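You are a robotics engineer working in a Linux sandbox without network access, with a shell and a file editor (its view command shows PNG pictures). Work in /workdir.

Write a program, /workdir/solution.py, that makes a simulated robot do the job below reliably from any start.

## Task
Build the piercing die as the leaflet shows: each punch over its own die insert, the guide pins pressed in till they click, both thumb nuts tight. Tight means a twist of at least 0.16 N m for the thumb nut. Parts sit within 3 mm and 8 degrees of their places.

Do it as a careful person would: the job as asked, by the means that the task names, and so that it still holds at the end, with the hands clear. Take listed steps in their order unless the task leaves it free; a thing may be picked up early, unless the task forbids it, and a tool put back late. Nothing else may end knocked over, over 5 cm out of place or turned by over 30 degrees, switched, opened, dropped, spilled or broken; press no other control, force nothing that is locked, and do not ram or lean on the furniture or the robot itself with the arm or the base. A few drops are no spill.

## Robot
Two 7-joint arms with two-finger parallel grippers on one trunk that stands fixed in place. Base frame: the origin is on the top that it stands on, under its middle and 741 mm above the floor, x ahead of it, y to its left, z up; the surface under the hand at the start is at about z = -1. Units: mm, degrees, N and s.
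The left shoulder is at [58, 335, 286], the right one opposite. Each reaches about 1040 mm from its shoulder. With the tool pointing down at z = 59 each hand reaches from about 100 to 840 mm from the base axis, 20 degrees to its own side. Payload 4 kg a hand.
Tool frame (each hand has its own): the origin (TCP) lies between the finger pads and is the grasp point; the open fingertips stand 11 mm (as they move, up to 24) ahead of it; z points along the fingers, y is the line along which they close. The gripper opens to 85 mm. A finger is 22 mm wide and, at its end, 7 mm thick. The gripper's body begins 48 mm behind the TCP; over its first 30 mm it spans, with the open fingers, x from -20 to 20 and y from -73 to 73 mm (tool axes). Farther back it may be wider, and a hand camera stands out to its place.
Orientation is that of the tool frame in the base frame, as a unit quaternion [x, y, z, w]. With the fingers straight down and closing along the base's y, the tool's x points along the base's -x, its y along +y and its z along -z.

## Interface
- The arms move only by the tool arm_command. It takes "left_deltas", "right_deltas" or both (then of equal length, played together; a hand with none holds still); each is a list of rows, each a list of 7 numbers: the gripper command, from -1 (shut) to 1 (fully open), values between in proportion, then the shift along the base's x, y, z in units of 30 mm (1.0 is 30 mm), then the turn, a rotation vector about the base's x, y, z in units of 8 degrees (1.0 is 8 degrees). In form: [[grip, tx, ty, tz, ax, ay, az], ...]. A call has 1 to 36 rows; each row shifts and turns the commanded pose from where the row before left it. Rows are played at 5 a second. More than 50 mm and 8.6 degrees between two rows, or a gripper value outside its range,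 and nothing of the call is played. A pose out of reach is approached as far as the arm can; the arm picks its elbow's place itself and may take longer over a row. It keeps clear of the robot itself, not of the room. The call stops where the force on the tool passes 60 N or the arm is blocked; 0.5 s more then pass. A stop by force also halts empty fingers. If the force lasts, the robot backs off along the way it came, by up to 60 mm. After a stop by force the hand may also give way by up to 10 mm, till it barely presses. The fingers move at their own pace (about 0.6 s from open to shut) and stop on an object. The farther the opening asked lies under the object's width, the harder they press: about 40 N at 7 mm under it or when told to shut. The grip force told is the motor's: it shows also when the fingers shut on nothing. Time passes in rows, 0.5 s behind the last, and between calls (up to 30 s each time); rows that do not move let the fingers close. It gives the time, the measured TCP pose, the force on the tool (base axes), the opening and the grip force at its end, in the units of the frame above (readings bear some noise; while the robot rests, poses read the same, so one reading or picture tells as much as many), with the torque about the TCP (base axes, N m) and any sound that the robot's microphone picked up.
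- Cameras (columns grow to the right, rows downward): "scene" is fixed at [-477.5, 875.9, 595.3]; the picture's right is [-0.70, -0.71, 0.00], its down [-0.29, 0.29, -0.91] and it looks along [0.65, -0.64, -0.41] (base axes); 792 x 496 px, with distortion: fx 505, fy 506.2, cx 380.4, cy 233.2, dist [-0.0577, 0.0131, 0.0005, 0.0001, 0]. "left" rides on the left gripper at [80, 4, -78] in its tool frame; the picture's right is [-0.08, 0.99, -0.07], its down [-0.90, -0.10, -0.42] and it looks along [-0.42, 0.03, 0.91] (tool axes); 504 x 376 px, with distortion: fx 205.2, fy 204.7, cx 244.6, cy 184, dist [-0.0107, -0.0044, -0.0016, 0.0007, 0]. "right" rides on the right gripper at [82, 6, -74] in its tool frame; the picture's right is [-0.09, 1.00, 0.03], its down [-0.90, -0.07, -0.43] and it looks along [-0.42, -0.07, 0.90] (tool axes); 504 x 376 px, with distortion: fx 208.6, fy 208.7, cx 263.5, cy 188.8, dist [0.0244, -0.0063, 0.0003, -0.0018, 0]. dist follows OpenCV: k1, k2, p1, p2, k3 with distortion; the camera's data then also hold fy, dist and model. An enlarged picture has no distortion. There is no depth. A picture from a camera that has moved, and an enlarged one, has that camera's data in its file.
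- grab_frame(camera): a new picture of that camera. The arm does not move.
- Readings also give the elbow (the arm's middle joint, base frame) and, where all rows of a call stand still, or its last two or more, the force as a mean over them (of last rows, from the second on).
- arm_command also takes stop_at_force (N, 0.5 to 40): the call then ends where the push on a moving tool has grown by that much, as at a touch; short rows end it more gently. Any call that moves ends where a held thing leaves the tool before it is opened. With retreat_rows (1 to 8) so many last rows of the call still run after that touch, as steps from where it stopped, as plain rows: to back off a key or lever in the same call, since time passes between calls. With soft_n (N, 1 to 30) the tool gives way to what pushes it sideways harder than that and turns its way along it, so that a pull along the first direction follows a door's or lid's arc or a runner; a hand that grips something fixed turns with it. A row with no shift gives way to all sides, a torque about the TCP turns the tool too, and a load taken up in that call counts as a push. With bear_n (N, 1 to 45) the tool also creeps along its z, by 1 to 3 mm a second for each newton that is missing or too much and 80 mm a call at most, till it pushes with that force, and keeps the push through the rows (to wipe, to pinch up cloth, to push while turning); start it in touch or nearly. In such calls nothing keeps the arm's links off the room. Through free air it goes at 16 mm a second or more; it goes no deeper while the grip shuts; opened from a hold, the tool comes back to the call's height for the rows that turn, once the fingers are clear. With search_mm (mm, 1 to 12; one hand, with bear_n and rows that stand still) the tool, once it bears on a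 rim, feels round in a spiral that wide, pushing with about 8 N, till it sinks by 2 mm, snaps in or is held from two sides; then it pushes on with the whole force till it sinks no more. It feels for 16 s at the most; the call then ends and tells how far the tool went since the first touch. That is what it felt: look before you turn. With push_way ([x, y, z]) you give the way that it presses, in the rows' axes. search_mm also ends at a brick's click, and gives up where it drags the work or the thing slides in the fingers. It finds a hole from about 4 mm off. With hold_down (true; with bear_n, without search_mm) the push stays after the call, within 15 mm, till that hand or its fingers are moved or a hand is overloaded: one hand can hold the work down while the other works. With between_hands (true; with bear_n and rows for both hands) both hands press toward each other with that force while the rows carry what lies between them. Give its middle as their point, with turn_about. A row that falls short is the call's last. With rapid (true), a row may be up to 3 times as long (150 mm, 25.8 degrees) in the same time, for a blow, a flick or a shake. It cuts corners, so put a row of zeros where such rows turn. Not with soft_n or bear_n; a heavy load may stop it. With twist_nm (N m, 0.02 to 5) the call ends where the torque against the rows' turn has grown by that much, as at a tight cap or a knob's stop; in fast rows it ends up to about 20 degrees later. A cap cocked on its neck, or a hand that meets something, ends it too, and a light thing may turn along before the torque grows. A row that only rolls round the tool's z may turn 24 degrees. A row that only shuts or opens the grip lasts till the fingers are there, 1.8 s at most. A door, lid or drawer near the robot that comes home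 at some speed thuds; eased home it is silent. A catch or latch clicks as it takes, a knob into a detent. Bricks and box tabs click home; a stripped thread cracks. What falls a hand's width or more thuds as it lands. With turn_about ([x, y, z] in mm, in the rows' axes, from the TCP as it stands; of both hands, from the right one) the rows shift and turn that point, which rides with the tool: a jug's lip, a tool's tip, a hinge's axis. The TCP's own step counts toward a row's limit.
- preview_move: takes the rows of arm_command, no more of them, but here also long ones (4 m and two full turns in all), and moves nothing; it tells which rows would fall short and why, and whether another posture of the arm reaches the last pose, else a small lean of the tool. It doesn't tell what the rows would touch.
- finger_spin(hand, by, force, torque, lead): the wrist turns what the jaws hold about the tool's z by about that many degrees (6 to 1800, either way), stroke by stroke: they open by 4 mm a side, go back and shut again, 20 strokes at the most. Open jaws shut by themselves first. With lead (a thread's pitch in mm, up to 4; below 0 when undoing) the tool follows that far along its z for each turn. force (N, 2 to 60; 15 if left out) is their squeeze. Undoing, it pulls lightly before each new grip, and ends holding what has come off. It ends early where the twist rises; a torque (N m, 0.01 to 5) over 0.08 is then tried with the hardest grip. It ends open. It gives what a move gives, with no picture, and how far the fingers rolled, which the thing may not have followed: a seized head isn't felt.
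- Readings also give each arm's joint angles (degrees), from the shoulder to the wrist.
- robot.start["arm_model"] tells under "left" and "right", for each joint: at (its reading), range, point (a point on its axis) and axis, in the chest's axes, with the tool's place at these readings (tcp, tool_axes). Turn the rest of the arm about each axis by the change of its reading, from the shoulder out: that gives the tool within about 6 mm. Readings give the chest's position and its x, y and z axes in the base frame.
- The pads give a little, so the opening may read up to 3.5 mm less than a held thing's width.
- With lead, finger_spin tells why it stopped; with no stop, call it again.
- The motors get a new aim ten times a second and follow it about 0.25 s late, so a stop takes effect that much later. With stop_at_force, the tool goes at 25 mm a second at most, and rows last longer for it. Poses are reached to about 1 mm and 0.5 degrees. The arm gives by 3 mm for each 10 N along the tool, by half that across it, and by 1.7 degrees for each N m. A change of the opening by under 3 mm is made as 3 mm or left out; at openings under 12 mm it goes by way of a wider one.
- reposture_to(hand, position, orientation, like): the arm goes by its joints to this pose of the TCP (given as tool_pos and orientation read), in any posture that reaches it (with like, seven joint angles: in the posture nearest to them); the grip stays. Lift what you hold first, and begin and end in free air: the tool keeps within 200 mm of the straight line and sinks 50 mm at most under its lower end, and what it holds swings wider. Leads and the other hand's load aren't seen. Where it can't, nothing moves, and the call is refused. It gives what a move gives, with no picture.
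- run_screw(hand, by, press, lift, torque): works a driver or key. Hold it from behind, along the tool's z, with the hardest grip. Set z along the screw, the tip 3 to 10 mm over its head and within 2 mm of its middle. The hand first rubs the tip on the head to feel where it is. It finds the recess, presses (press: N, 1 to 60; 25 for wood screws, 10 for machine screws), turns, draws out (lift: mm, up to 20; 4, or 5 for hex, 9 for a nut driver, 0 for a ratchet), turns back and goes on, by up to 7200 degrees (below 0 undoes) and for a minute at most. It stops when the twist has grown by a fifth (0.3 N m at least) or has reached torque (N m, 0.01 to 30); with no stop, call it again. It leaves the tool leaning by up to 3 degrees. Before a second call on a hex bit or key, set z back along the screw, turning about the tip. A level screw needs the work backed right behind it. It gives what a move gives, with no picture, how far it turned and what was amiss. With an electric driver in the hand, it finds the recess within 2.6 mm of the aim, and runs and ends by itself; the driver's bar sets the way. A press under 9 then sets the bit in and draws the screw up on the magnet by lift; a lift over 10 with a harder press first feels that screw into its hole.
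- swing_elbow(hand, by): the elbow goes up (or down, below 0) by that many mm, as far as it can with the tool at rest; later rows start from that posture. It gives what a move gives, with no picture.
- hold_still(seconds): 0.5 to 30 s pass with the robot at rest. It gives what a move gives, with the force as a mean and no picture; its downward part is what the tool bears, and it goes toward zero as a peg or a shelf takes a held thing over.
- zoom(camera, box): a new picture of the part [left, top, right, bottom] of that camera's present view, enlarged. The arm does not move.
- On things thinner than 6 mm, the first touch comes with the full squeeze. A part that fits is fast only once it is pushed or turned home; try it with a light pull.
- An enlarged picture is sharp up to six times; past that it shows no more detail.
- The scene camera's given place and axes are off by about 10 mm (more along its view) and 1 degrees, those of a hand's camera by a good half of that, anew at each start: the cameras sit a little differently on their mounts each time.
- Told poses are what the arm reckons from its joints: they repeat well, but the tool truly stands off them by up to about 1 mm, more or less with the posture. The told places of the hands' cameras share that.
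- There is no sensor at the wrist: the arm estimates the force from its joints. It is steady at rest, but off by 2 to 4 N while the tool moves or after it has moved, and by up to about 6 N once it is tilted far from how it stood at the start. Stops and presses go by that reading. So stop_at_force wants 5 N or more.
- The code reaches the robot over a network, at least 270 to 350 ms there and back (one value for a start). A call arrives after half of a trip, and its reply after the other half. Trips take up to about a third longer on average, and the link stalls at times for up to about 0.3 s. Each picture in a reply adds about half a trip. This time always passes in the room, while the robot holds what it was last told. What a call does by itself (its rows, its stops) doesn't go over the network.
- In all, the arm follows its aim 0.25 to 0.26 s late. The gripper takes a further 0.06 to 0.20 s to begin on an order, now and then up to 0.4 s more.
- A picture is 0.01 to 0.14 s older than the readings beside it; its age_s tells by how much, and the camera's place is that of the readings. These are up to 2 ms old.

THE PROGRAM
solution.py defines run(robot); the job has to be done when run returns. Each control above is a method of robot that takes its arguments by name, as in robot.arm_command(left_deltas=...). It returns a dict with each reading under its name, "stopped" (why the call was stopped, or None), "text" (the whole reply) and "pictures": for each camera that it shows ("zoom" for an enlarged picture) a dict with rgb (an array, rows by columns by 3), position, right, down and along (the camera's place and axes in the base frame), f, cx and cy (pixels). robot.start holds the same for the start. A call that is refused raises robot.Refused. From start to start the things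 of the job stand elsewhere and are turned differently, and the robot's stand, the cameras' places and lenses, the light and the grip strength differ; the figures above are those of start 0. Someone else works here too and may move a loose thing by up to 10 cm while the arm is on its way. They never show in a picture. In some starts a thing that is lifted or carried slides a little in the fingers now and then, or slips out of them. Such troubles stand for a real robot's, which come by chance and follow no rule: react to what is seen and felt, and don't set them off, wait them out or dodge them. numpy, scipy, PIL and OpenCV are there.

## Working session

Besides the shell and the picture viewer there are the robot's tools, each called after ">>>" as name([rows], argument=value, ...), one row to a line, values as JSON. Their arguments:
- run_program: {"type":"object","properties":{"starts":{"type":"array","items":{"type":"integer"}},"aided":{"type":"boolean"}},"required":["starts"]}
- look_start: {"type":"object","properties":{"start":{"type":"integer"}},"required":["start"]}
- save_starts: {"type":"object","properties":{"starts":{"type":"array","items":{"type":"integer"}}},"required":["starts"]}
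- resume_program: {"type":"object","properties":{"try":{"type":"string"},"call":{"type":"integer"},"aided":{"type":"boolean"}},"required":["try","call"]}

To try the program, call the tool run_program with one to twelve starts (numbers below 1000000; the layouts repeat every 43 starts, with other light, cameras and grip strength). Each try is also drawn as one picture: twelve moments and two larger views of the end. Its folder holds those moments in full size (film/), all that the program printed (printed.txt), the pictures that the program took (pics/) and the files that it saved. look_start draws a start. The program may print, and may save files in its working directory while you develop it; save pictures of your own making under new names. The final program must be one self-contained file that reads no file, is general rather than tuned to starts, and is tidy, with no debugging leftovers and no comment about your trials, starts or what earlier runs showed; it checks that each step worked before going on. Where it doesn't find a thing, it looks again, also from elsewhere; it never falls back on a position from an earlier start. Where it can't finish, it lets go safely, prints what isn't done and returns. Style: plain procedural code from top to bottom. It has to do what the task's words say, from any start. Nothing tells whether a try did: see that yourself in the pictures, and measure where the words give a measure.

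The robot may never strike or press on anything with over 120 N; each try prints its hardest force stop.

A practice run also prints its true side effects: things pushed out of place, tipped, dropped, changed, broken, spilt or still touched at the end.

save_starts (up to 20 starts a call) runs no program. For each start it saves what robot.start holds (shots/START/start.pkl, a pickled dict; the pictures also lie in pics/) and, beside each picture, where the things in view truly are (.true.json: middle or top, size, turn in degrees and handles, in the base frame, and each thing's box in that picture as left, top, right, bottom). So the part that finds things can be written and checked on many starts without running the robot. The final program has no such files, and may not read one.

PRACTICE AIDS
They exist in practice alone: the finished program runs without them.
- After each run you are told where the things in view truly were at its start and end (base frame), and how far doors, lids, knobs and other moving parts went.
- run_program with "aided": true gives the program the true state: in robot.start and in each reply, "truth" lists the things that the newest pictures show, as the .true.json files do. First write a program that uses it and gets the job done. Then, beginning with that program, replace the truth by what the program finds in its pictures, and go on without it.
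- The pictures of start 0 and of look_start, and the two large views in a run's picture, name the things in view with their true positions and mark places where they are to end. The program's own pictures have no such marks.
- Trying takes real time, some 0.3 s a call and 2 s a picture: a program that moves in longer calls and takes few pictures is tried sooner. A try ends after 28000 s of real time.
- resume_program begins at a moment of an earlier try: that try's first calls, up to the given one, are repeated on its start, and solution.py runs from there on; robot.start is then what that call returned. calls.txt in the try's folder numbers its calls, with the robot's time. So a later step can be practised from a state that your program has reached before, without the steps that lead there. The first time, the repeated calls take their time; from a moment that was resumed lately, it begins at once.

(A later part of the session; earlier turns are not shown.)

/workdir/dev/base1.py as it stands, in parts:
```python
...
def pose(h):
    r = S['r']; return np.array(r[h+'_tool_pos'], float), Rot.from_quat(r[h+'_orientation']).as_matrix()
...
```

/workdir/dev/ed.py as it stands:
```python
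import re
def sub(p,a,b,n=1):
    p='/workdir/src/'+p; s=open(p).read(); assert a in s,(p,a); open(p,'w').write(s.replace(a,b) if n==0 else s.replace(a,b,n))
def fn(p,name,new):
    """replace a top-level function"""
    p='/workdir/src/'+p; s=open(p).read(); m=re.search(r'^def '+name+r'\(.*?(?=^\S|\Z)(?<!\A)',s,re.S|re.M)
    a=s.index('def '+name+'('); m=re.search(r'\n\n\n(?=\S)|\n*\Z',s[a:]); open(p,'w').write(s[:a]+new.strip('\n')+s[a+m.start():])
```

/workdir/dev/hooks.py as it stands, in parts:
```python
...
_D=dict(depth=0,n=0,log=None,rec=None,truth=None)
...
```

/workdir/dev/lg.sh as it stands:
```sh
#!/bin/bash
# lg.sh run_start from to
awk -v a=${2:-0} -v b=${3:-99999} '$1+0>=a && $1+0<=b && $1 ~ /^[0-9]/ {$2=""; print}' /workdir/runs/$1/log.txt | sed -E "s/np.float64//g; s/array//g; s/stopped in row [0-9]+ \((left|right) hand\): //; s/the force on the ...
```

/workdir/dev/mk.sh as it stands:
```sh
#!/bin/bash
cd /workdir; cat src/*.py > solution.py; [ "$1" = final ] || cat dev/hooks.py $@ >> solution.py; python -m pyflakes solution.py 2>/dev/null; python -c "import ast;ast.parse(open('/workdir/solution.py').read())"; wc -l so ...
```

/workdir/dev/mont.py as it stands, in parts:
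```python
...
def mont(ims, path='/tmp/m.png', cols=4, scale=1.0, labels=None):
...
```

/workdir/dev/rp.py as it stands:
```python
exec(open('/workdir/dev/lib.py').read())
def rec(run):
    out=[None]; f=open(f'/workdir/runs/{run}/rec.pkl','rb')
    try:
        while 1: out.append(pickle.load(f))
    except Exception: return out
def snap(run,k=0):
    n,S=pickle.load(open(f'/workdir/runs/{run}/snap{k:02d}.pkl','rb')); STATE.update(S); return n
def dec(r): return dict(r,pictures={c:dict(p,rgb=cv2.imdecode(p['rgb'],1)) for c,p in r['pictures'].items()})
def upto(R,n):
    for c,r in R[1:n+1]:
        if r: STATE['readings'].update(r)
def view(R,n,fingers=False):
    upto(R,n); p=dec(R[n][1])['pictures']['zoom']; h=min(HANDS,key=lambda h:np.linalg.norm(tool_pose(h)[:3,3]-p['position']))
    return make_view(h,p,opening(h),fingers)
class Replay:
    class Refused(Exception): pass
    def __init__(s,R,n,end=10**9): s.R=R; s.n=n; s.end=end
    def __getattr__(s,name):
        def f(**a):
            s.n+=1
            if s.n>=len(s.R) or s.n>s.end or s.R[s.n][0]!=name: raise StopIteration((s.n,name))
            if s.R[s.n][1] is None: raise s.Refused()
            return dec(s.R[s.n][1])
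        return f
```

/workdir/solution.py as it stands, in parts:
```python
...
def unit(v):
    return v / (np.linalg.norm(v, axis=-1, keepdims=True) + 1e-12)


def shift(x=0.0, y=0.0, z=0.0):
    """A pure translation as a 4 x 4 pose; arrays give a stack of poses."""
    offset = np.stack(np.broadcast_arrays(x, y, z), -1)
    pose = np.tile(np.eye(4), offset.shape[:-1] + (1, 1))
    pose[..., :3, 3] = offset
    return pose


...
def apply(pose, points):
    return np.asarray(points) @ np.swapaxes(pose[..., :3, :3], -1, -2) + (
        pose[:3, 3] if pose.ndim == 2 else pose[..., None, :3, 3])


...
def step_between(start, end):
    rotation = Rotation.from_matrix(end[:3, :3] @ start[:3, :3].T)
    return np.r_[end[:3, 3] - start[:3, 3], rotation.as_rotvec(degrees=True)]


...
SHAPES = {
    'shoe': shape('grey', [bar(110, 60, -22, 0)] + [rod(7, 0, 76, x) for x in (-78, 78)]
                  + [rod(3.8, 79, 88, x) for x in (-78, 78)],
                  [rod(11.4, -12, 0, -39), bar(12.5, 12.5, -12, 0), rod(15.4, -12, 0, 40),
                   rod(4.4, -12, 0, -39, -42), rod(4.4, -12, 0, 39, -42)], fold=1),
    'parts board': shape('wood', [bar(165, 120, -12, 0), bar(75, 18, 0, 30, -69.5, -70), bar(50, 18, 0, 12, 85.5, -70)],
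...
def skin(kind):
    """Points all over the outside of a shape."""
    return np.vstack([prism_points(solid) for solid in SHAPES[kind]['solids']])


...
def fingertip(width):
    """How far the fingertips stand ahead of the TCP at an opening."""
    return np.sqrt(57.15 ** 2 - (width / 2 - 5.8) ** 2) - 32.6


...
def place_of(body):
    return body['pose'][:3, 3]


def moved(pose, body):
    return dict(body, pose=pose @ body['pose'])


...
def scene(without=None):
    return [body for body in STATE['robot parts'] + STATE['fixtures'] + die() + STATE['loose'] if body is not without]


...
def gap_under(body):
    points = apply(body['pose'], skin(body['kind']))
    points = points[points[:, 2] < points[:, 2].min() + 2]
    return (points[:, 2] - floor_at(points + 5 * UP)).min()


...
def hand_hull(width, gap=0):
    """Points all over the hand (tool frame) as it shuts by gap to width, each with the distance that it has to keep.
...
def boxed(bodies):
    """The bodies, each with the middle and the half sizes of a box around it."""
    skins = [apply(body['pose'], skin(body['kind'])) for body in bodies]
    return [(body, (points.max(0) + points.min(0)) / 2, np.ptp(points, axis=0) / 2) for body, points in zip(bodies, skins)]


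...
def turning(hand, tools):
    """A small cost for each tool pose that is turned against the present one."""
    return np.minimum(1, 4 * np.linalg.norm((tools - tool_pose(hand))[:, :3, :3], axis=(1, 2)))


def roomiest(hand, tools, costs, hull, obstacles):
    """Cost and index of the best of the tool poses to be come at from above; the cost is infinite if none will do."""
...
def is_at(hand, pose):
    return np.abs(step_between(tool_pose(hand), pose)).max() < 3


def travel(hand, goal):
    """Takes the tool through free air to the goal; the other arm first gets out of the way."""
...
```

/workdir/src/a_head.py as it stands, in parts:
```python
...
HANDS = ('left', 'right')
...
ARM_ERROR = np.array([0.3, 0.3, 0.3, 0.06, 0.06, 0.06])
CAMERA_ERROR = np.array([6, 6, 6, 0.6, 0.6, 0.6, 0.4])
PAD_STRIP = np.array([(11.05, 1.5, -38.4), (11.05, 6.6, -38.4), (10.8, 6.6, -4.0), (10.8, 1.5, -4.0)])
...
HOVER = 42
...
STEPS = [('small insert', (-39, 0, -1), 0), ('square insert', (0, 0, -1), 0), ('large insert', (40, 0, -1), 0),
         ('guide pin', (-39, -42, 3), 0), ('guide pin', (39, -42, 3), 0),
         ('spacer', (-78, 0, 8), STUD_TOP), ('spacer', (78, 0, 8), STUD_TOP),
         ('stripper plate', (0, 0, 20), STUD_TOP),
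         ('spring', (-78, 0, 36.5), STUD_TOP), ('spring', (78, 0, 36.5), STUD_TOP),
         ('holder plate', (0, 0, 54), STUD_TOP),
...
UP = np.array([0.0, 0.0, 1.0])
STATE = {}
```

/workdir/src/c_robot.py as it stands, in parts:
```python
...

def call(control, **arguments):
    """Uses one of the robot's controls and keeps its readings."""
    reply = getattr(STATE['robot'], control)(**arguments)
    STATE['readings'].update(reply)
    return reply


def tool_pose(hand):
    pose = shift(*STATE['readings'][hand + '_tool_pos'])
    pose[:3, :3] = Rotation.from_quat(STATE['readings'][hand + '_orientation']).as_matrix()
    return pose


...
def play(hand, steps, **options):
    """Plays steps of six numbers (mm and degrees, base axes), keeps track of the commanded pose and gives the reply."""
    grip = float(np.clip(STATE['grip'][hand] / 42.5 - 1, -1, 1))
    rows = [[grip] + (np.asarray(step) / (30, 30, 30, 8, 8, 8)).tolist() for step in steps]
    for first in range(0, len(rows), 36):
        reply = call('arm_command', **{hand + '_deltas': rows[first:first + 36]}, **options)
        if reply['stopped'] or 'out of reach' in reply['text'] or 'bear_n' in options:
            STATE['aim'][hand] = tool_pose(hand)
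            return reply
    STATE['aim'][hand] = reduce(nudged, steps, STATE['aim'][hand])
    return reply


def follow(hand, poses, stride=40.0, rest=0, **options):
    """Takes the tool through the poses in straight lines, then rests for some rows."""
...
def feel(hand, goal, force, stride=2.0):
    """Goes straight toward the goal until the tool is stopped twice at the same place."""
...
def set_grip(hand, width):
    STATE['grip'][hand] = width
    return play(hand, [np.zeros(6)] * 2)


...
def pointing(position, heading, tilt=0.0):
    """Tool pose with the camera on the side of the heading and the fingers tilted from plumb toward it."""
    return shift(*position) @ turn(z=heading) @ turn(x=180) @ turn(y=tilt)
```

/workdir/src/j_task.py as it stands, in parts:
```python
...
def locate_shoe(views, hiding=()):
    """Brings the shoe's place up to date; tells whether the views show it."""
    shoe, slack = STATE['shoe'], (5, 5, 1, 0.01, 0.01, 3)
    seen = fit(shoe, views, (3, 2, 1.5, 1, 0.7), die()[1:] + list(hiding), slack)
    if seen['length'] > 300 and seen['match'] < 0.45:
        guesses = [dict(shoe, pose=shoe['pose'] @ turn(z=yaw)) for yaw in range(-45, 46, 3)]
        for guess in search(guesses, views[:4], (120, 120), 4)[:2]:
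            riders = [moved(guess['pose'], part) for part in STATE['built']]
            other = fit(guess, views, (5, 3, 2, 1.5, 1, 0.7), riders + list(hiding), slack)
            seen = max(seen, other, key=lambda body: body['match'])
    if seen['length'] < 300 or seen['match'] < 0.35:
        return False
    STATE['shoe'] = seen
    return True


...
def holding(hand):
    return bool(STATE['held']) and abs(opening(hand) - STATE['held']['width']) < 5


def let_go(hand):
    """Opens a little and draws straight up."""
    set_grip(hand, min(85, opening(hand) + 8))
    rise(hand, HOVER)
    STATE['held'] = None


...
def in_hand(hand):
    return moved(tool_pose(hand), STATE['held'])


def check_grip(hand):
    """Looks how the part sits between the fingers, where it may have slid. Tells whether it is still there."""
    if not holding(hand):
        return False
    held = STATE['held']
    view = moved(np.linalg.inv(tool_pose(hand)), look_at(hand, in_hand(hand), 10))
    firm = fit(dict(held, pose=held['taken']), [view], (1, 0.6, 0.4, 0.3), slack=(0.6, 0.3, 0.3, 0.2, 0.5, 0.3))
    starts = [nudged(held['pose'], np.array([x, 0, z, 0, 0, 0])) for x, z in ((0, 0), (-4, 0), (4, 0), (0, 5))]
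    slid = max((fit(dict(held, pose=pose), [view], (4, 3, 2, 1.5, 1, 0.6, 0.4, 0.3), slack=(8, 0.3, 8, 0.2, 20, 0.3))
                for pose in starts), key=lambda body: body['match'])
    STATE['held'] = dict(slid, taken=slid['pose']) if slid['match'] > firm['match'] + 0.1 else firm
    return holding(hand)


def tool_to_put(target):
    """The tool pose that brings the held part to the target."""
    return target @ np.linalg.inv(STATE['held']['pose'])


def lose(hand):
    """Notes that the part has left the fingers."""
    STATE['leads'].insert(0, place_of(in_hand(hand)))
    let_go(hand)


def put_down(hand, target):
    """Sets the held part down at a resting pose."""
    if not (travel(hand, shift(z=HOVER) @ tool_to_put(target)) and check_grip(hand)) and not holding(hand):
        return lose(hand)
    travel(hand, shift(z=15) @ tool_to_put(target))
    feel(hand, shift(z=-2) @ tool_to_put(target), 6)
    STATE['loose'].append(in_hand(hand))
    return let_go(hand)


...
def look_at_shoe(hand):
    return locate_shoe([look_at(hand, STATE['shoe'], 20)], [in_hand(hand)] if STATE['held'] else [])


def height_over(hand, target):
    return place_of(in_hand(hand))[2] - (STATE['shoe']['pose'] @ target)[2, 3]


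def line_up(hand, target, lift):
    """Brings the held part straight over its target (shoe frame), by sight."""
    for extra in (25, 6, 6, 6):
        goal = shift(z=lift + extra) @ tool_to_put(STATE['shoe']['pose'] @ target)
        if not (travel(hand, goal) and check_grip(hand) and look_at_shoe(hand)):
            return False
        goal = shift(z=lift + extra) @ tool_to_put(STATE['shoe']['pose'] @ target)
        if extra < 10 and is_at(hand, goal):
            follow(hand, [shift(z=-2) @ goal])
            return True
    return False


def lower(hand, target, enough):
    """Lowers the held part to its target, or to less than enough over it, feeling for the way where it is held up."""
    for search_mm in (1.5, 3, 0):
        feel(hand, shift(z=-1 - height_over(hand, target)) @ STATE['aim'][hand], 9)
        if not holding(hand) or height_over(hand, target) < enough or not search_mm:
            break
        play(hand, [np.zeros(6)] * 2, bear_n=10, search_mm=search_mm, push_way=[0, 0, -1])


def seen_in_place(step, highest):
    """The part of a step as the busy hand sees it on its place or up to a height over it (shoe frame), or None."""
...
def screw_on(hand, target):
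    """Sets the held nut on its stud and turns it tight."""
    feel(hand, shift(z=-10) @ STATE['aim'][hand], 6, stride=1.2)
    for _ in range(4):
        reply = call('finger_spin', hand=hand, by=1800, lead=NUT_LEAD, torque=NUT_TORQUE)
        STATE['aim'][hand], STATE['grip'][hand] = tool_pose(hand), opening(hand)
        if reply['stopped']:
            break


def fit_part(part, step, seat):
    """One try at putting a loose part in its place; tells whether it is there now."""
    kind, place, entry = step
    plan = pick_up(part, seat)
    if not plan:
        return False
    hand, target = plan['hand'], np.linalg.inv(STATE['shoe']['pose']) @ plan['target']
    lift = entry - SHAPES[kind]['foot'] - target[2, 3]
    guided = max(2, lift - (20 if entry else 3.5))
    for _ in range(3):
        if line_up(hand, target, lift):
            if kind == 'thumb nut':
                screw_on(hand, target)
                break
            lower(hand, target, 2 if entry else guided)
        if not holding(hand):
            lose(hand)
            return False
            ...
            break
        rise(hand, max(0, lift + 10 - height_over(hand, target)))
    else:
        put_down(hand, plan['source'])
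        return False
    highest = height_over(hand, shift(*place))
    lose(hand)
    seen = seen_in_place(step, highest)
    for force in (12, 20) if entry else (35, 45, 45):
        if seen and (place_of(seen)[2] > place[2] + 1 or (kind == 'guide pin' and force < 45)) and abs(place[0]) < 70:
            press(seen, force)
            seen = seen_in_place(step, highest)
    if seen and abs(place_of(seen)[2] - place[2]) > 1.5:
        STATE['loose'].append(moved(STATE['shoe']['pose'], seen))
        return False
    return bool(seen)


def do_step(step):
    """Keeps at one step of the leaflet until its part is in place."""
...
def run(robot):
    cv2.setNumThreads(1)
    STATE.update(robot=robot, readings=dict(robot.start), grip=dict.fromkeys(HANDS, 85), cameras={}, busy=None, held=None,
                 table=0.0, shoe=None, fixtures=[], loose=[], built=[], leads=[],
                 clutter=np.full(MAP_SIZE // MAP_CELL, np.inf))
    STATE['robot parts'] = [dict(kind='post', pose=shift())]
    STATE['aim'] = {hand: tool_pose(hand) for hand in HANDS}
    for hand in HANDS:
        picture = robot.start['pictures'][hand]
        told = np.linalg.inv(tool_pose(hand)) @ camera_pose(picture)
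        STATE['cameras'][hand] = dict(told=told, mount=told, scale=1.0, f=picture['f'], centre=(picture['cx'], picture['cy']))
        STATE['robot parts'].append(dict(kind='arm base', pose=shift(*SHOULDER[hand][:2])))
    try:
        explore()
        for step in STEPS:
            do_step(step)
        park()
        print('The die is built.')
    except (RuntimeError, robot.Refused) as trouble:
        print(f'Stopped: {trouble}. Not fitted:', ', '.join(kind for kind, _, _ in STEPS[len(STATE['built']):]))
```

View /tmp/m.png

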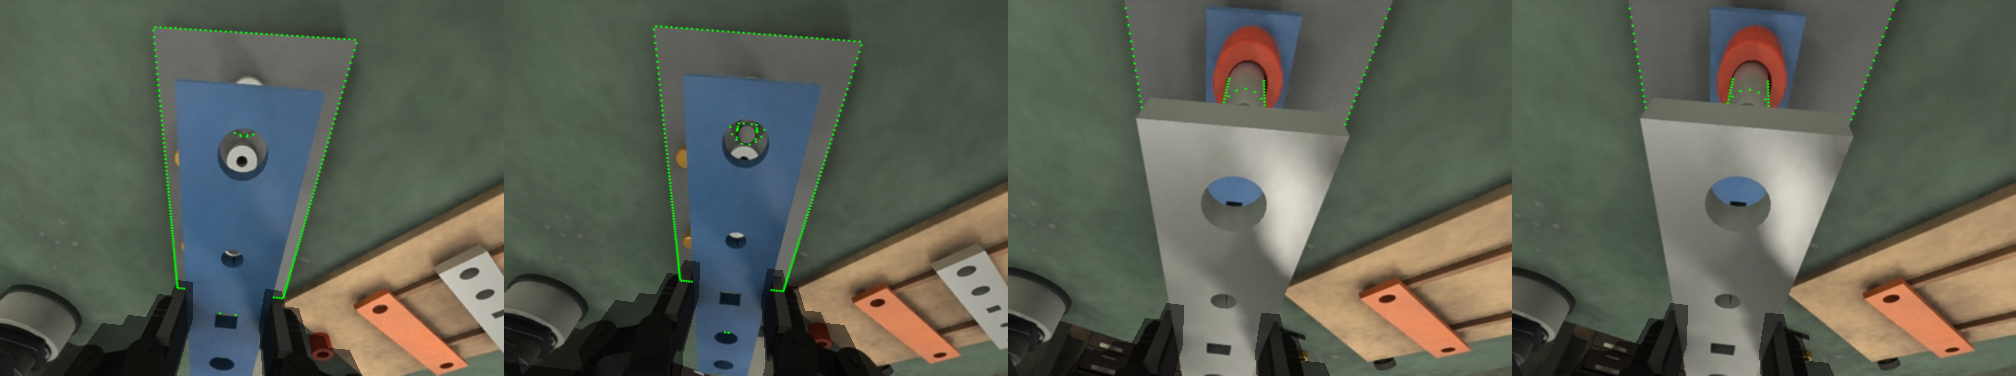

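```bash
cd /workdir && cat > /tmp/e.py <<'E'
exec(open('/workdir/dev/ed.py').read())
fn('c_robot.py','call','''
def call(control, **arguments):
    """Uses one of the robot's controls, keeps its readings and counts the clicks heard."""
    reply = getattr(STATE['robot'], control)(**arguments)
    STATE['readings'].update(reply)
    STATE['clicks'] += 'snap' in str(reply.get('heard'))
    return reply
''')
sub('c_robot.py'," or 'bear_n' in options:",":")
fn('c_robot.py','rise','''
def bear(hand, forces, **options):
    """Pushes straight down with one force after the other, or until something clicks, and eases off again."""
    clicks = STATE['clicks']
    for force in forces:
        reply = play(hand, [np.zeros(6)] * 6, bear_n=force, push_way=[0, 0, -1], **options)
        if reply['stopped'] or STATE['clicks'] > clicks:
            break
    give = ARM_GIVE * (1 + tool_pose(hand)[2, 2] ** 2) * max(0, reply[hand + '_ft_force'][2] - 2)
    play(hand, [np.r_[give * UP, 0, 0, 0]])
    STATE['aim'][hand] = tool_pose(hand)


def rise(hand, height):
    """Draws the tool straight up, slowly at first."""
    follow(hand, shift(z=[min(height, 3), min(height, 10), height]) @ STATE['aim'][hand], stride=15)
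    if np.abs(step_between(tool_pose(hand), STATE['aim'][hand])).max() > 1:
        STATE['aim'][hand] = tool_pose(hand)
''')
sub('a_head.py',"CAMERA_ERROR","ARM_GIVE = 0.15\nCAMERA_ERROR")
sub('a_head.py',"NUT_LEAD,","PRESS_FORCES = ((10, 16, 22, 28), (16, 26, 32, 38), (20, 32, 40, 45), (20, 32, 40, 45))\nNUT_LEAD,")
sub('j_task.py',"""    if seen['length'] < 300 or seen['match'] < 0.35:
""","""    if seen['length'] < 120 or seen['match'] < (0.35 if seen['length'] > 300 else 0.6):
""")
sub('j_task.py',"""    STATE['held'] = dict(slid, taken""","""    # The distance from the camera shows only in the part's size, so a change of it counts as far as others go with it.
    ray, slide = unit(place_of(held) - place_of(view)), place_of(slid) - held['taken'][:3, 3]
    likely, doubt = 0.5 + slide @ slide - (slide @ ray) ** 2, (33 / held['width']) ** 2
    slid = moved(shift(*-ray * (slide @ ray) * doubt / (doubt + likely)), slid)
    STATE['held'] = dict(slid, taken""")
fn('j_task.py','put_down','''
def set_down(hand):
    """Lowers the held part until it rests on something, and lets go."""
    if gap_under(in_hand(hand)) > 3:
        feel(hand, shift(z=-gap_under(in_hand(hand)) - 2) @ STATE['aim'][hand], 6, stride=4)
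    STATE['loose'].append(in_hand(hand))
    let_go(hand)


def put_down(hand, target):
    """Takes the held part to a resting pose."""
    for height in (HOVER, 15):
        travel(hand, shift(z=height) @ tool_to_put(target))
        if not check_grip(hand):
            return lose(hand)
    feel(hand, shift(z=-2) @ tool_to_put(target), 6)
    return set_down(hand)
''')
fn('j_task.py','line_up','''
def line_up(hand, target, lift):
    """Brings the held part straight over its target (shoe frame), by sight; a hidden shoe is looked at from beside."""
    for extra in (25, 6, 6, 6):
        goal = shift(z=lift + extra) @ tool_to_put(STATE['shoe']['pose'] @ target)
        if not (travel(hand, goal) and check_grip(hand)):
            return False
        if not look_at_shoe(hand) and extra > 10:
            if not any(travel(hand, shift(z=100) @ goal @ shift(y=y)) and look_at_shoe(hand) for y in (70, -70)):
                return False
        goal = shift(z=lift + extra) @ tool_to_put(STATE['shoe']['pose'] @ target)
        if extra < 10 and is_at(hand, goal):
            follow(hand, [shift(z=-2) @ goal])
            return True
    return False
''')
fn('j_task.py','lower','''
def lower(hand, target, enough):
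    """Lowers the held part to its target, or to less than enough over it, feeling for the way where it is held up."""
    for way in (dict(soft_n=2), dict(search_mm=2), dict(search_mm=3.5), None):
        feel(hand, shift(z=-1 - height_over(hand, target)) @ STATE['aim'][hand], 9)
        if not holding(hand) or height_over(hand, target) < enough or not way:
            break
        bear(hand, [10], **way)
''')
fn('j_task.py','press','''
def press(part, forces):
    """Presses on a part (shoe frame) with the flat of the shut fingertips, toward its high side if it is cocked."""
    form = SHAPES[part['kind']]
    uphill = np.clip(30 * part['pose'][2, :2], -1, 1) * np.maximum(skin(part['kind'])[:, :2].max(0) - 8, 0) * 0.6
    top = apply(STATE['shoe']['pose'] @ part['pose'], np.r_[uphill, form['top']])
    tools = np.array([pointing(top + fingertip(0) * UP, heading) for heading in range(0, 360, 15)])
    (cost, index), hand = min((roomiest(hand, shift(z=-4) @ tools, turning(hand, tools) + 4 * (hand != STATE['busy']),
                                        hand_hull(0), boxed(scene())), hand) for hand in HANDS)
    tool = np.linalg.inv(STATE['shoe']['pose']) @ tools[index]
    if np.isinf(cost) or not travel(hand, shift(z=HOVER) @ tools[index]) or not look_at_shoe(hand):
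        return
    set_grip(hand, 0)
    tool = STATE['shoe']['pose'] @ tool
    if travel(hand, shift(z=6) @ tool):
        feel(hand, shift(z=-3) @ tool, 7, stride=1.5)
        bear(hand, forces, soft_n=2)
    rise(hand, 25)
    set_grip(hand, 60)
''')
sub('j_task.py',"""    for force in (12, 20) if entry else (35, 45, 45):
        if seen and (place_of(seen)[2] > place[2] + 1 or (kind == 'guide pin' and force < 45)) and abs(place[0]) < 70:
            press(seen, force)
            seen = seen_in_place(step, highest)
    if seen and abs(place_of(seen)[2] - place[2]) > 1.5:
""","""    for forces in ((8, 14),) if entry else PRESS_FORCES:
        silent = kind == 'guide pin' and STATE['clicks'] == clicks
        if seen and (silent or place_of(seen)[2] > place[2] + 1.3) and abs(place[0]) < 70:
            press(seen, forces)
            seen = seen_in_place(step, highest)
    if seen and abs(place_of(seen)[2] - place[2]) > 1.8:
""")
sub('j_task.py',"""    guided = max(2, lift - (20 if entry else 3.5))
""","""    guided, clicks = max(2.3, lift - (20 if entry else 3.5)), STATE['clicks']
""")
sub('j_task.py',"table=0.0, shoe=None,","clicks=0, table=0.0, shoe=None,")
E
python /tmp/e.py
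cat > dev/res.py <<'E'

# resume from a snapshot
def _resume(run_name,k):
    def f(robot):
        cv2.setNumThreads(1)
        n,S=_pk.load(open(f'/workdir/runs/{run_name}/snap{k:02d}.pkl','rb')); STATE.update(clicks=0); STATE.update(S); STATE['robot']=robot; STATE['readings'].update(robot.start); _D['n']=n
        for step in STEPS[k:UPTO]: do_step(step)
    return f
E
cat > dev/rs.sh <<'E'
#!/bin/bash
# rs.sh run k upto [extra files]: builds a solution.py that resumes at step k
cd /workdir; echo "UPTO=$3; _run=_resume('$1',$2)" > /tmp/rs.py; dev/mk.sh dev/res.py /tmp/rs.py $4; python -c "
import pickle;print('call',pickle.load(open('runs/$1/snap%02d.pkl'%$2,'rb'))[0])"
E
chmod +x dev/rs.sh; dev/rs.sh 012_start12 10 17; sed -n '737,742p' runs/012_start12/calls.txt | cut -c1-150; grep -c REFUSED runs/012_start12/log.txt; head -3 runs/012_start12/calls.txt | cut -c1-150
```

```text
1683 solution.py
call 739
737 1570.0 s zoom
738 1571.8 s arm_command
739 1574.3 s arm_command
740 1574.7 s zoom
741 1576.0 s arm_command
742 1577.8 s arm_command
8
1 0.9 s arm_command
2 2.0 s arm_command
3 10.3 s reposture_to
```

```bash
cd /workdir && cat > dev/rs.sh <<'E'
#!/bin/bash
# rs.sh run k upto [extra files]: builds a solution.py that resumes at step k
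cd /workdir; echo "UPTO=$3; _run=_resume('$1',$2)" > /tmp/rs.py; dev/mk.sh dev/res.py /tmp/rs.py $4
n=$(python -c "
import pickle;print(pickle.load(open('runs/$1/snap%02d.pkl'%$2,'rb'))[0])")
r=$(awk -v n=$n '/REFUSED/ && $1+0<n' runs/$1/log.txt | wc -l); t=$(awk -v n=$n '$1==n{print $2; exit}' runs/$1/log.txt); echo "n $n refused $r time $t"; grep -B1 -A1 " $t s" runs/$1/calls.txt
E
dev/rs.sh 012_start12 10 17
```

```text
1683 solution.py
n 739 refused 8 time 1554.0
728 1552.1 s arm_command
729 1554.0 s arm_command
730 1554.3 s zoom
```

>>> resume_program(try="012_start12", call=731, aided=true)

```text
start 12: the program ran to its end; ended at 1859 s after 193 calls; force stops 0; side effects: none; picture: runs/015_start12/film.png
truly, at the start (base frame, mm): die shoe middle [299.0, -169.0, 47.0], turned -157.0 degrees; small round die insert middle [206.0, 316.0, 3.0], turned 102.0 degrees; small round piercing punch middle [235.0, 113.0, 18.0], turned 152.0 degrees; square die insert middle [301.0, 333.0, 15.0], turned 16.0 degrees; square piercing punch middle [322.0, 131.0, 30.0], turned -1.0 degrees; large round die insert middle [188.0, -426.0, 15.0], turned -142.0 degrees; large round piercing punch middle [379.0, 95.0, 18.0], turned -32.0 degrees; pillar spacer middle [196.0, 197.0, 0.0], turned 111.0 degrees; urethane spring middle [171.0, -358.0, 16.0], turned 3.0 degrees; pillar spacer middle [471.0, 319.0, 12.0], turned 167.0 degrees; urethane spring middle [494.0, 231.0, 16.0], turned 122.0 degrees; pillar collar middle [313.0, 236.0, 10.0], turned 117.0 degrees; stripper plate middle [413.0, -477.0, 16.0], turned 61.0 degrees; punch holder plate middle [320.0, -462.0, 17.0], turned 74.0 degrees; backing plate middle [245.0, -436.0, 16.0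], turned -104.0 degrees; guide pin middle [559.0, 305.0, 11.0], turned 156.0 degrees
truly, at the end (base frame, mm): die shoe middle [298.0, -167.0, 47.0], turned -156.0 degrees; small round die insert middle [333.0, -151.0, 13.0], turned 71.0 degrees; small round piercing punch middle [334.0, -151.0, 58.0], turned 116.0 degrees; square die insert middle [298.0, -167.0, 13.0], turned -66.0 degrees; square piercing punch middle [298.0, -167.0, 58.0], turned -66.0 degrees; large round die insert middle [261.0, -183.0, 13.0], turned 162.0 degrees; large round piercing punch middle [261.0, -183.0, 58.0], turned 156.0 degrees; pillar spacer middle [369.0, -136.0, 22.0], turned 129.0 degrees; urethane spring middle [369.0, -135.0, 50.0], turned -69.0 degrees; pillar collar middle [369.0, -136.0, 79.0], turned -114.0 degrees; pillar spacer middle [226.0, -199.0, 22.0], turned 33.0 degrees; urethane spring middle [226.0, -198.0, 50.0], turned 114.0 degrees; pillar collar middle [226.0, -198.0, 79.0], turned 126.0 degrees; stripper plate middle [297.0, -167.0, 34.0], turned -156.0 degrees; punch holder plate middle [298.0, -167.0, 68.0], turned -156.0 degrees; backing plate middle [298.0, -167.0, 89.0], turned -156.0 degrees
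```

```bash
cd /workdir; dev/lg.sh 015_start12 739 | grep -v "recheck\|REFUSED\|saf8\| shoe v.*True\|put_down\|fit_part" | cut -c1-150 | head -80; ls runs/015_start12; tail -2 runs/015_start12/calls.txt
```

```text
739 > do_step (holder plate (0 0 54) 89)
750 < pick_up -> <plan right c4.0 w38 gap12 grip[-0.0 -0.0 16.5 t155.0 h180.0] target[298.4 -169.1 68.2 h-157.3]>
754 check_grip right -> True <holder plate [-0.1 -0.2 17.7 t154.8 h-179.8] m0.90/648>
755 shoe v755 False <shoe [298.4 -169.1 14.2 h-157.3] m0.62/999>
760 check_grip right -> True <holder plate [-0.5 -0.2 17.4 t154.9 h-179.8] m0.91/651>
763 . arm {saf9} [305.8 -163.5 84.2] F [0.9 0.1 -1.3] w 38.0 TOUCH
764 . arm {saf9} [305.8 -163.6 84.2] F [0.8 0.2 1.3] w 38.0
768 seen_in_place (holder plate (0 0 54) 89) 1.1 -> <holder plate [-0.0 -0.2 54.8 t0.3 h-0.1] m0.96/704> TRUE [0. 0. 0.] t0
768 > do_step (small punch (-39 0 44.5) 59)
779 < pick_up -> <plan right c3.2 w16 gap12 grip[0.0 -0.0 38.8 t180.0 h-0.0] target[334.2 -150.5 61.0 h38.6]>
783 check_grip right -> True <small punch [-0.1 -0.1 38.0 t179.8 h0.0] m0.87/138>
786 check_grip right -> True <small punch [-0.9 -0.2 37.9 t179.8 h0.0] m0.84/138>
789 . arm {saf9} [334.1 -151.3 97.1] F [0.9 1.1 0.3] w 15.6
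793 seen_in_place (small punch (-39 0 44.5) 59) 1.6 -> <small punch [-39.0 0.1 45.4 t1.3 h0.0] m0.91/123> TRUE [-0. 0. -0.] t0
793 > do_step (square punch (0 0 44.5) 59)
804 < pick_up -> <plan right c3.5 w18 gap12 grip[0.0 -0.0 38.8 t180.0 h-0.0] target[297.6 -167.0 60.7 h23.7]>
808 check_grip right -> True <square punch [0.1 -0.3 38.5 t179.9 h-0.0] m0.94/139>
811 check_grip right -> True <square punch [-0.7 -0.1 38.5 t179.9 h-0.0] m0.88/139>
814 . arm {saf9} [298.7 -166.1 98.0] F [0.9 0.4 2.7] w 18.0
818 seen_in_place (square punch (0 0 44.5) 59) 1.6 -> <square punch [-0.0 -0.0 46.0 t1.0 h0.1] m0.87/132> TRUE [ 0. 0. -0.] t0
818 > press <square punch [-0.0 -0.0 46.0 t1.0 h0.1] m0.87/132> (8 14)
823 . arm {saf7} [298.2 -166.7 108.6] F [0.9 0.7 1.8] w 0.0 TOUCH
824 . arm {saf7} [298.4 -166.6 108.5] F [0.8 0.7 3.9] w 0.0
825 . arm {'bear_n': 8 'soft_n': 2} [298.4 -166.6 108.5] F [0.3 0.2 6.9] w 0.0
826 . arm {'bear_n': 14 'soft_n': 2} [298.3 -166.6 108.5] F [0.3 -0.4 14.1] w 0.0
831 seen_in_place (square punch (0 0 44.5) 59) 1.6 -> <square punch [-0.0 -0.0 45.9 t0.8 h-0.0] m0.90/132> TRUE [ 0. 0. -0.] t0
831 > do_step (large punch (40 0 44.5) 59)
841 < pick_up -> <plan left c3.6 w22 gap12 grip[0.0 -0.0 38.6 t180.0 h-0.0] target[261.7 -182.7 61.0 h-111.2]>
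845 check_grip left -> True <large punch [0.4 -0.2 37.7 t179.8 h0.0] m0.90/171>
848 check_grip left -> True <large punch [0.1 -0.2 37.7 t179.8 h0.0] m0.86/169>
851 . arm {saf9} [260.7 -182.3 96.6] F [0.8 -1.4 -0.1] w 22.0
855 seen_in_place (large punch (40 0 44.5) 59) 0.8 -> <large punch [40.0 0.0 45.3 t0.5 h-0.0] m0.94/156> TRUE [ 0. -0. -0.] t0
855 > do_step (collar (-78 0 65.2) 89)
867 < pick_up -> <plan right c10.2 w23 gap12 grip[6.8 -0.0 22.1 t142.0 h-0.0] target[368.9 -135.5 78.7 h-21.6]>
871 check_grip right -> True <collar [7.6 -0.1 22.4 t142.2 h-0.0] m0.84/175>
874 check_grip right -> True <collar [7.3 -0.2 22.3 t142.2 h-0.0] m0.84/175>
877 . arm {saf9} [377.5 -138.9 101.6] F [0.4 -0.3 7.2] w 22.8
881 seen_in_place (collar (-78 0 65.2) 89) 0.9 -> <collar [-77.9 0.1 65.7 t0.2 h0.0] m0.89/180> TRUE [ 1. 1. -0.] t0
881 > do_step (collar (78 0 65.2) 89)
893 < pick_up -> <plan left c5.2 w23 gap12 grip[0.1 -0.0 22.2 t168.0 h-0.0] target[226.8 -198.1 78.3 h-6.4]>
897 check_grip left -> True <collar [-0.8 -0.6 20.3 t167.7 h0.0] m0.87/168>
900 check_grip left -> True <collar [-0.3 -0.1 20.5 t167.6 h0.0] m0.77/163>
903 . arm {saf9} [230.5 -198.8 99.3] F [0.4 1.0 3.4] w 22.8
907 seen_in_place (collar (78 0 65.2) 89) 0.2 -> <collar [78.0 -0.1 66.4 t0.3 h-0.0] m0.76/186> TRUE [ 0. -1. -0.] t0
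907 > do_step (backing plate (0 0 75.3) 89)
918 < pick_up -> <plan left c5.7 w38 gap12 grip[0.0 -0.0 18.5 t155.0 h-0.0] target[297.1 -166.8 89.3 h-156.3]>
922 check_grip left -> True <backing plate [-0.2 0.3 19.3 t155.0 h0.1] m0.76/324>
925 check_grip left -> True <backing plate [-0.3 0.5 18.2 t154.8 h0.1] m0.88/318>
928 . arm {saf9} [304.5 -163.9 104.8] F [0.3 0.4 1.7] w 38.0
932 seen_in_place (backing plate (0 0 75.3) 89) -0.8 -> <backing plate [-0.1 0.4 75.3 t1.0 h0.2] m0.90/465> TRUE [ 0. 0. -0.] t0
932 END cpu 11 MB 111 built 17
calls.txt
film
film.png
log.txt
pics
printed.txt
rec.pkl
snap10.pkl
snap11.pkl
snap12.pkl
snap13.pkl
snap14.pkl
snap15.pkl
snap16.pkl
solution.py
start.pkl
922 1858.5 s zoom
923 1859.1 s zoom
```

```bash
cd /workdir && cat > /tmp/e.py <<'E'
exec(open('/workdir/dev/ed.py').read())
sub('j_task.py',"place_of(seen)[2] > place[2] + 1.3)","place_of(seen)[2] > place[2] + (2 if entry else 1.3))")
sub('j_task.py',"abs(place_of(seen)[2] - place[2]) > 1.8","abs(place_of(seen)[2] - place[2]) > 2.4")
E
python /tmp/e.py; sed -i 's/l\[:150\]/l[:400]/' dev/hooks.py; dev/rs.sh 012_start12 10 19 | head -1
```

```text
1683 solution.py
```

>>> resume_program(try="012_start12", call=731, aided=true)

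```text
start 12: the program ran to its end; ended at 2280 s after 237 calls; force stops 0; side effects: none; picture: runs/016_start12/film.png
truly, at the start (base frame, mm): die shoe middle [299.0, -169.0, 47.0], turned -157.0 degrees; small round die insert middle [206.0, 316.0, 3.0], turned 102.0 degrees; small round piercing punch middle [235.0, 113.0, 18.0], turned 152.0 degrees; square die insert middle [301.0, 333.0, 15.0], turned 16.0 degrees; square piercing punch middle [322.0, 131.0, 30.0], turned -1.0 degrees; large round die insert middle [188.0, -426.0, 15.0], turned -142.0 degrees; large round piercing punch middle [379.0, 95.0, 18.0], turned -32.0 degrees; pillar spacer middle [196.0, 197.0, 0.0], turned 111.0 degrees; urethane spring middle [171.0, -358.0, 16.0], turned 3.0 degrees; pillar spacer middle [471.0, 319.0, 12.0], turned 167.0 degrees; urethane spring middle [494.0, 231.0, 16.0], turned 122.0 degrees; pillar collar middle [313.0, 236.0, 10.0], turned 117.0 degrees; stripper plate middle [413.0, -477.0, 16.0], turned 61.0 degrees; punch holder plate middle [320.0, -462.0, 17.0], turned 74.0 degrees; backing plate middle [245.0, -436.0, 16.0], turned -104.0 degrees; guide pin middle [559.0, 305.0, 11.0], turned 156.0 degrees
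truly, at the end (base frame, mm): die shoe middle [298.0, -167.0, 47.0], turned -156.0 degrees; small round die insert middle [333.0, -151.0, 13.0], turned 71.0 degrees; small round piercing punch middle [333.0, -151.0, 58.0], turned 116.0 degrees; square die insert middle [298.0, -167.0, 13.0], turned -66.0 degrees; square piercing punch middle [298.0, -167.0, 58.0], turned -67.0 degrees; large round die insert middle [261.0, -183.0, 13.0], turned 162.0 degrees; large round piercing punch middle [261.0, -184.0, 58.0], turned 156.0 degrees; pillar spacer middle [369.0, -136.0, 22.0], turned 129.0 degrees; urethane spring middle [369.0, -135.0, 50.0], turned -69.0 degrees; pillar collar middle [369.0, -135.0, 79.0], turned -115.0 degrees; pillar spacer middle [226.0, -198.0, 22.0], turned 33.0 degrees; urethane spring middle [226.0, -198.0, 50.0], turned 114.0 degrees; pillar collar middle [226.0, -198.0, 79.0], turned 126.0 degrees; stripper plate middle [297.0, -167.0, 34.0], turned -156.0 degrees; punch holder plate middle [298.0, -167.0, 68.0], turned -156.0 degrees; backing plate middle [298.0, -167.0, 89.0], turned -156.0 degrees
```

```bash
cd /workdir; n=$(grep -m1 "do_step (thumb" runs/016_start12/log.txt | awk '{print $1}'); W=420 dev/lg.sh 016_start12 $n | grep -v "REFUSED\|saf8\| shoe v.*True\|put_down\|fit_part" | head -50; cat runs/016_start12/printed.txt
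```

```text
918 seen_in_place (backing plate (0 0 75.3) 89) -0.6 -> <backing plate [-0.1 0.3 75.4 t1.0 h0.1] m0.89/479> TRUE [ 0. 0. -0.] t0
918 > do_step (thumb nut (-78 0 86.3) 89)
923 recheck (v923) -> True <thumb nut [131.4 -523.1 5.8 t43.3 h-109.2] m0.60/180>
926 recheck (v923 v926) -> True <thumb nut [131.5 -522.8 5.6 t45.6 h-110.7] m0.56/355>
929 < pick_up -> <plan right c1.5 w29 gap12 grip[0.0 -0.0 19.4 t180.0 h-0.0] target[368.5 -135.4 99.7 h38.4]>
933 check_grip right -> True <thumb nut [-0.5 -0.1 19.4 t178.1 h-0.0] m0.40/115>
936 check_grip right -> True <thumb nut [-0.5 -0.1 19.4 t178.0 h-0.0] m0.42/114>
938 > screw_on right [-78.0 0.0 86.3 h-165.2]
939 . arm {saf6} [369.6 -135.1 131.4] F [1.4 -0.1 1.9] w 28.4 TOUCH
940 . arm {saf6} [369.6 -135.1 131.4] F [1.5 -0.2 1.9] w 28.4 TOUCH
941 . fin {'by': 1800 'torque': 0.25} [368.2 -135.6 129.4] F [1.3 -0.3 -0.9] w 42.8 fingers rolled: 950.0 strokes: 6
942 . fin {'by': 1800 'torque': 0.25} [369.2 -136.2 128.1] F [0.1 -0.5 1.2] w 43.6 fingers rolled: 720.0 strokes: 5
943 . fin {'by': 1800 'torque': 0.25} [368.7 -136.0 127.3] F [1.3 -0.3 -0.8] w 43.6 fingers rolled: 476.0 strokes: 5 stopped: the twist at the wrist rose to the torque asked for
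943 < screw_on -> None
947 seen_in_place (thumb nut (-78 0 86.3) 89) 8.6 -> <thumb nut [-78.0 0.0 87.2 t0.5 h-0.0] m0.48/177> TRUE
947 > do_step (thumb nut (78 0 86.3) 89)
952 recheck (v952) -> True <thumb nut [407.2 230.6 13.8 h-0.4] m0.58/175>
955 recheck (v952 v955) -> True <thumb nut [407.3 230.4 13.5 t0.3 h59.3] m0.61/352>
958 < pick_up -> <plan left c3.5 w29 gap12 grip[0.0 -0.0 19.4 t180.0 h-0.0] target[226.7 -198.3 99.8 h-66.5]>
962 check_grip left -> True <thumb nut [-0.2 -0.1 19.8 t179.7 h-0.0] m0.50/115>
965 check_grip left -> True <thumb nut [-0.1 0.0 19.8 t179.8 h-0.0] m0.50/115>
967 > screw_on left [78.0 0.0 86.3 h89.8]
968 . arm {saf6} [226.1 -198.7 131.0] F [-0.5 -1.4 0.2] w 28.4 TOUCH
969 . arm {saf6} [226.1 -198.7 131.0] F [-0.5 -1.4 0.2] w 28.4 TOUCH
970 . fin {'by': 1800 'torque': 0.25} [226.2 -199.0 129.2] F [0.0 -2.3 0.1] w 43.6 fingers rolled: 920.0 strokes: 6
971 . fin {'by': 1800 'torque': 0.25} [225.8 -199.0 126.7] F [0.1 -1.7 0.4] w 43.6 fingers rolled: 900.0 strokes: 6
972 . fin {'by': 1800 'torque': 0.25} [225.7 -198.6 126.8] F [-0.8 -1.8 -0.4] w 43.6 fingers rolled: 322.0 strokes: 4 stopped: the twist at the wrist rose to the torque asked for
972 < screw_on -> None
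976 seen_in_place (thumb nut (78 0 86.3) 89) 6.9 -> <thumb nut [78.0 -0.0 88.7 t1.4 h0.0] m0.52/175> TRUE
976 END cpu 13 MB 112 built 19
```

```bash
cd /workdir && cat > /tmp/a.py <<'E'
exec(open('/workdir/dev/rp.py').read())
R=rec('016_start12'); R=[None]+[('x',None)]*739+R[1:]; snap('016_start12',18)
ims=[]
for n in (923,926,936,947,952,955,965,976):
    v=view(R,n,True); im=v['image'][...,:3].astype(np.float32); ims.append(np.uint8(255*(im/255)**0.6))
    if n in(947,976,955,926): print(n,[(t['name'],t['centre'],t['size'],t.get('tilt'),t['foot_top_z']) for t in R[n][1].get('truth',[]) if 'nut' in t['name'] or 'back' in t['name']],len(R[n][1].get('truth',[])))
mont(ims,cols=4)
print(R[943][1]['text'][-400:])
E
python /tmp/a.py
```

```text
926 [('backing plate', [298.0, -167.0, 89.0], [190.0, 38.0, 8.0], 0, [85.0, 93.0])] 16
947 [('backing plate', [298.0, -167.0, 89.0], [190.0, 38.0, 8.0], 0, [85.0, 93.0])] 16
955 [('backing plate', [298.0, -167.0, 89.0], [190.0, 38.0, 8.0], 0, [85.0, 93.0])] 16
976 [('backing plate', [298.0, -167.0, 89.0], [190.0, 38.0, 8.0], 0, [85.0, 93.0])] 16
, -0.44, -0.81]
right_ft_torque: [-0.09, 0.19, -0.02]
right_gripper_width: 43.6
right_gripper_force: 0.1
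right_joint angles: [59.2, 23.2, 35.7, 120.4, -21.4, 39.8, -87.0]
right_elbow: [152.0, -188.0, 671.0]
chest position: [-0.1, -0.1, 285.7]
chest axes: [[1.0, 0.0, 0.0], [0.0, 1.0, 0.0], [0.0, 0.0, 1.0]]
fingers rolled: 476.0
strokes: 5
stopped: the twist at the wrist rose to the torque asked for
```

View /tmp/m.png

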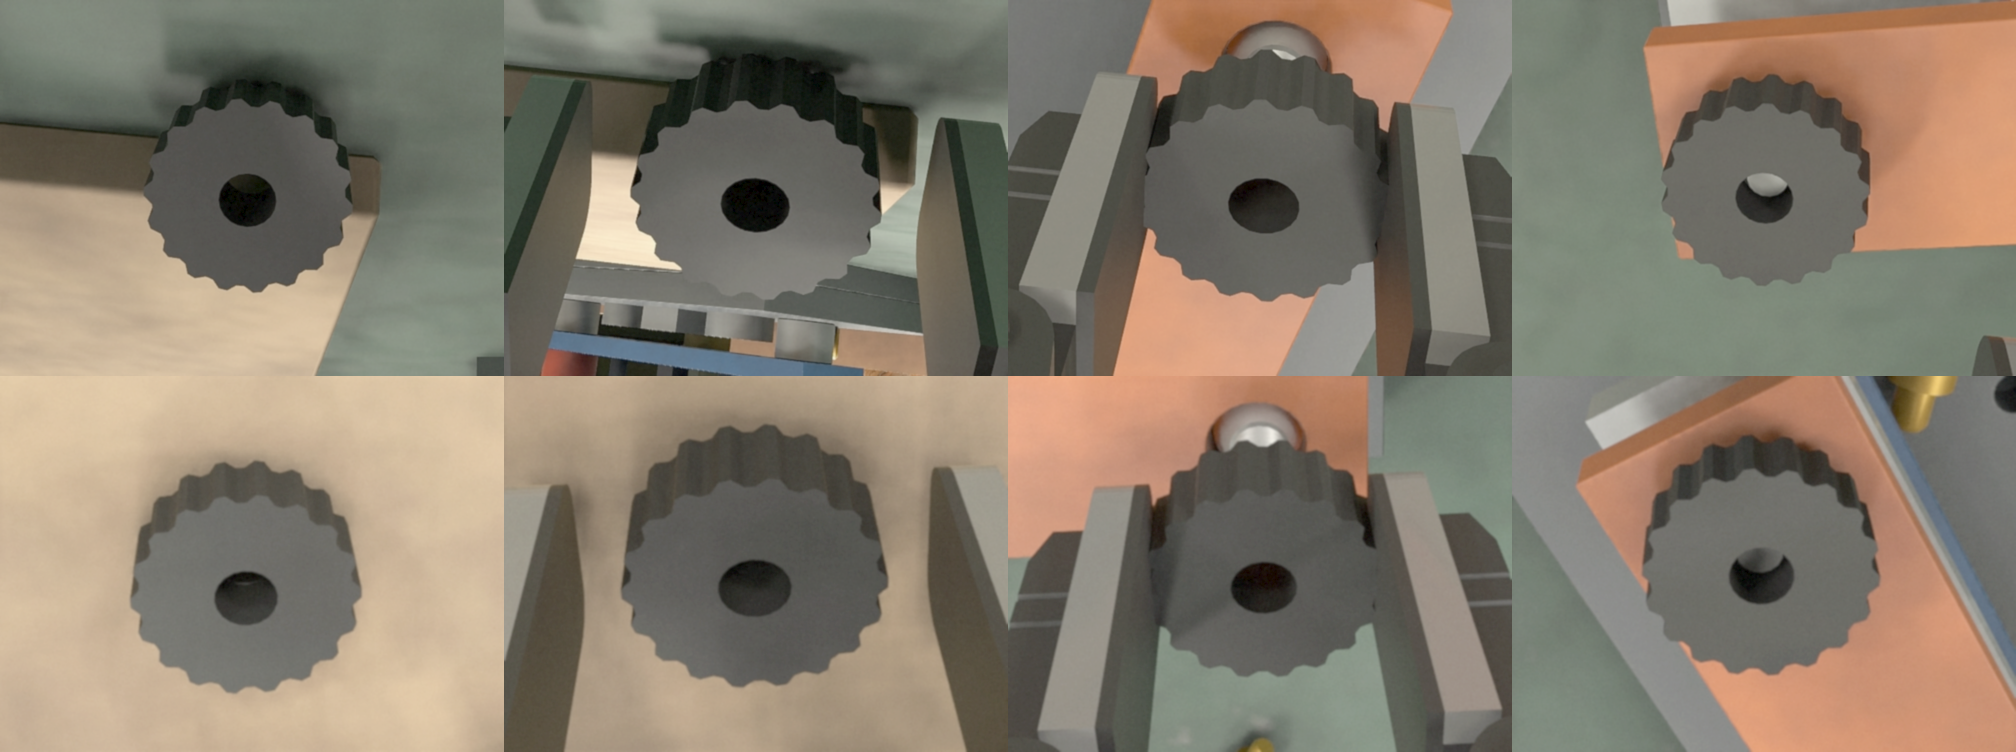

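View /workdir/runs/016_start12/film.png

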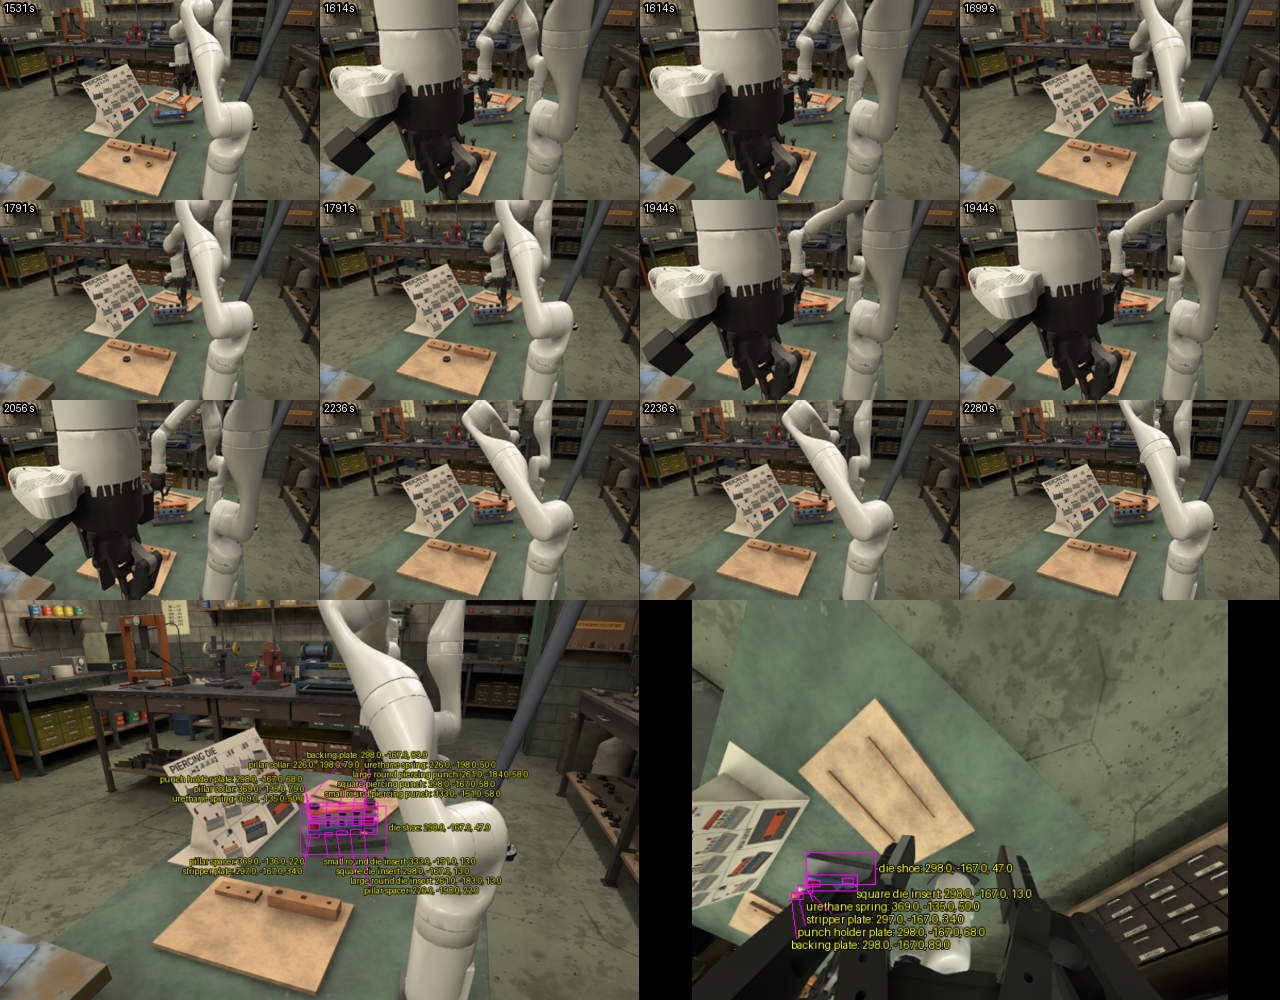

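```bash
cd /workdir && ls runs/016_start12/film | head -20; cat > /tmp/a.py <<'E'
exec(open('/workdir/dev/rp.py').read())
R=rec('016_start12'); R=[None]+[('x',None)]*739+R[1:]; snap('016_start12',18)
R0=rec('012_start12')
ims=[]
for RR,n in ((R0,608),(R0,635),(R0,662),(R0,738),(R,946),(R,963),(R,966),(R,975)):
    v=view(RR,n,True); ims.append(v['image'][...,:3].copy())
mont(ims,cols=4)
E
python /tmp/a.py
```

```text
00_1531s.png
01_1614s.png
02_1614s.png
03_1699s.png
04_1791s.png
05_1791s.png
06_1944s.png
07_1944s.png
08_2056s.png
09_2236s.png
10_2236s.png
11_2280s.png
```

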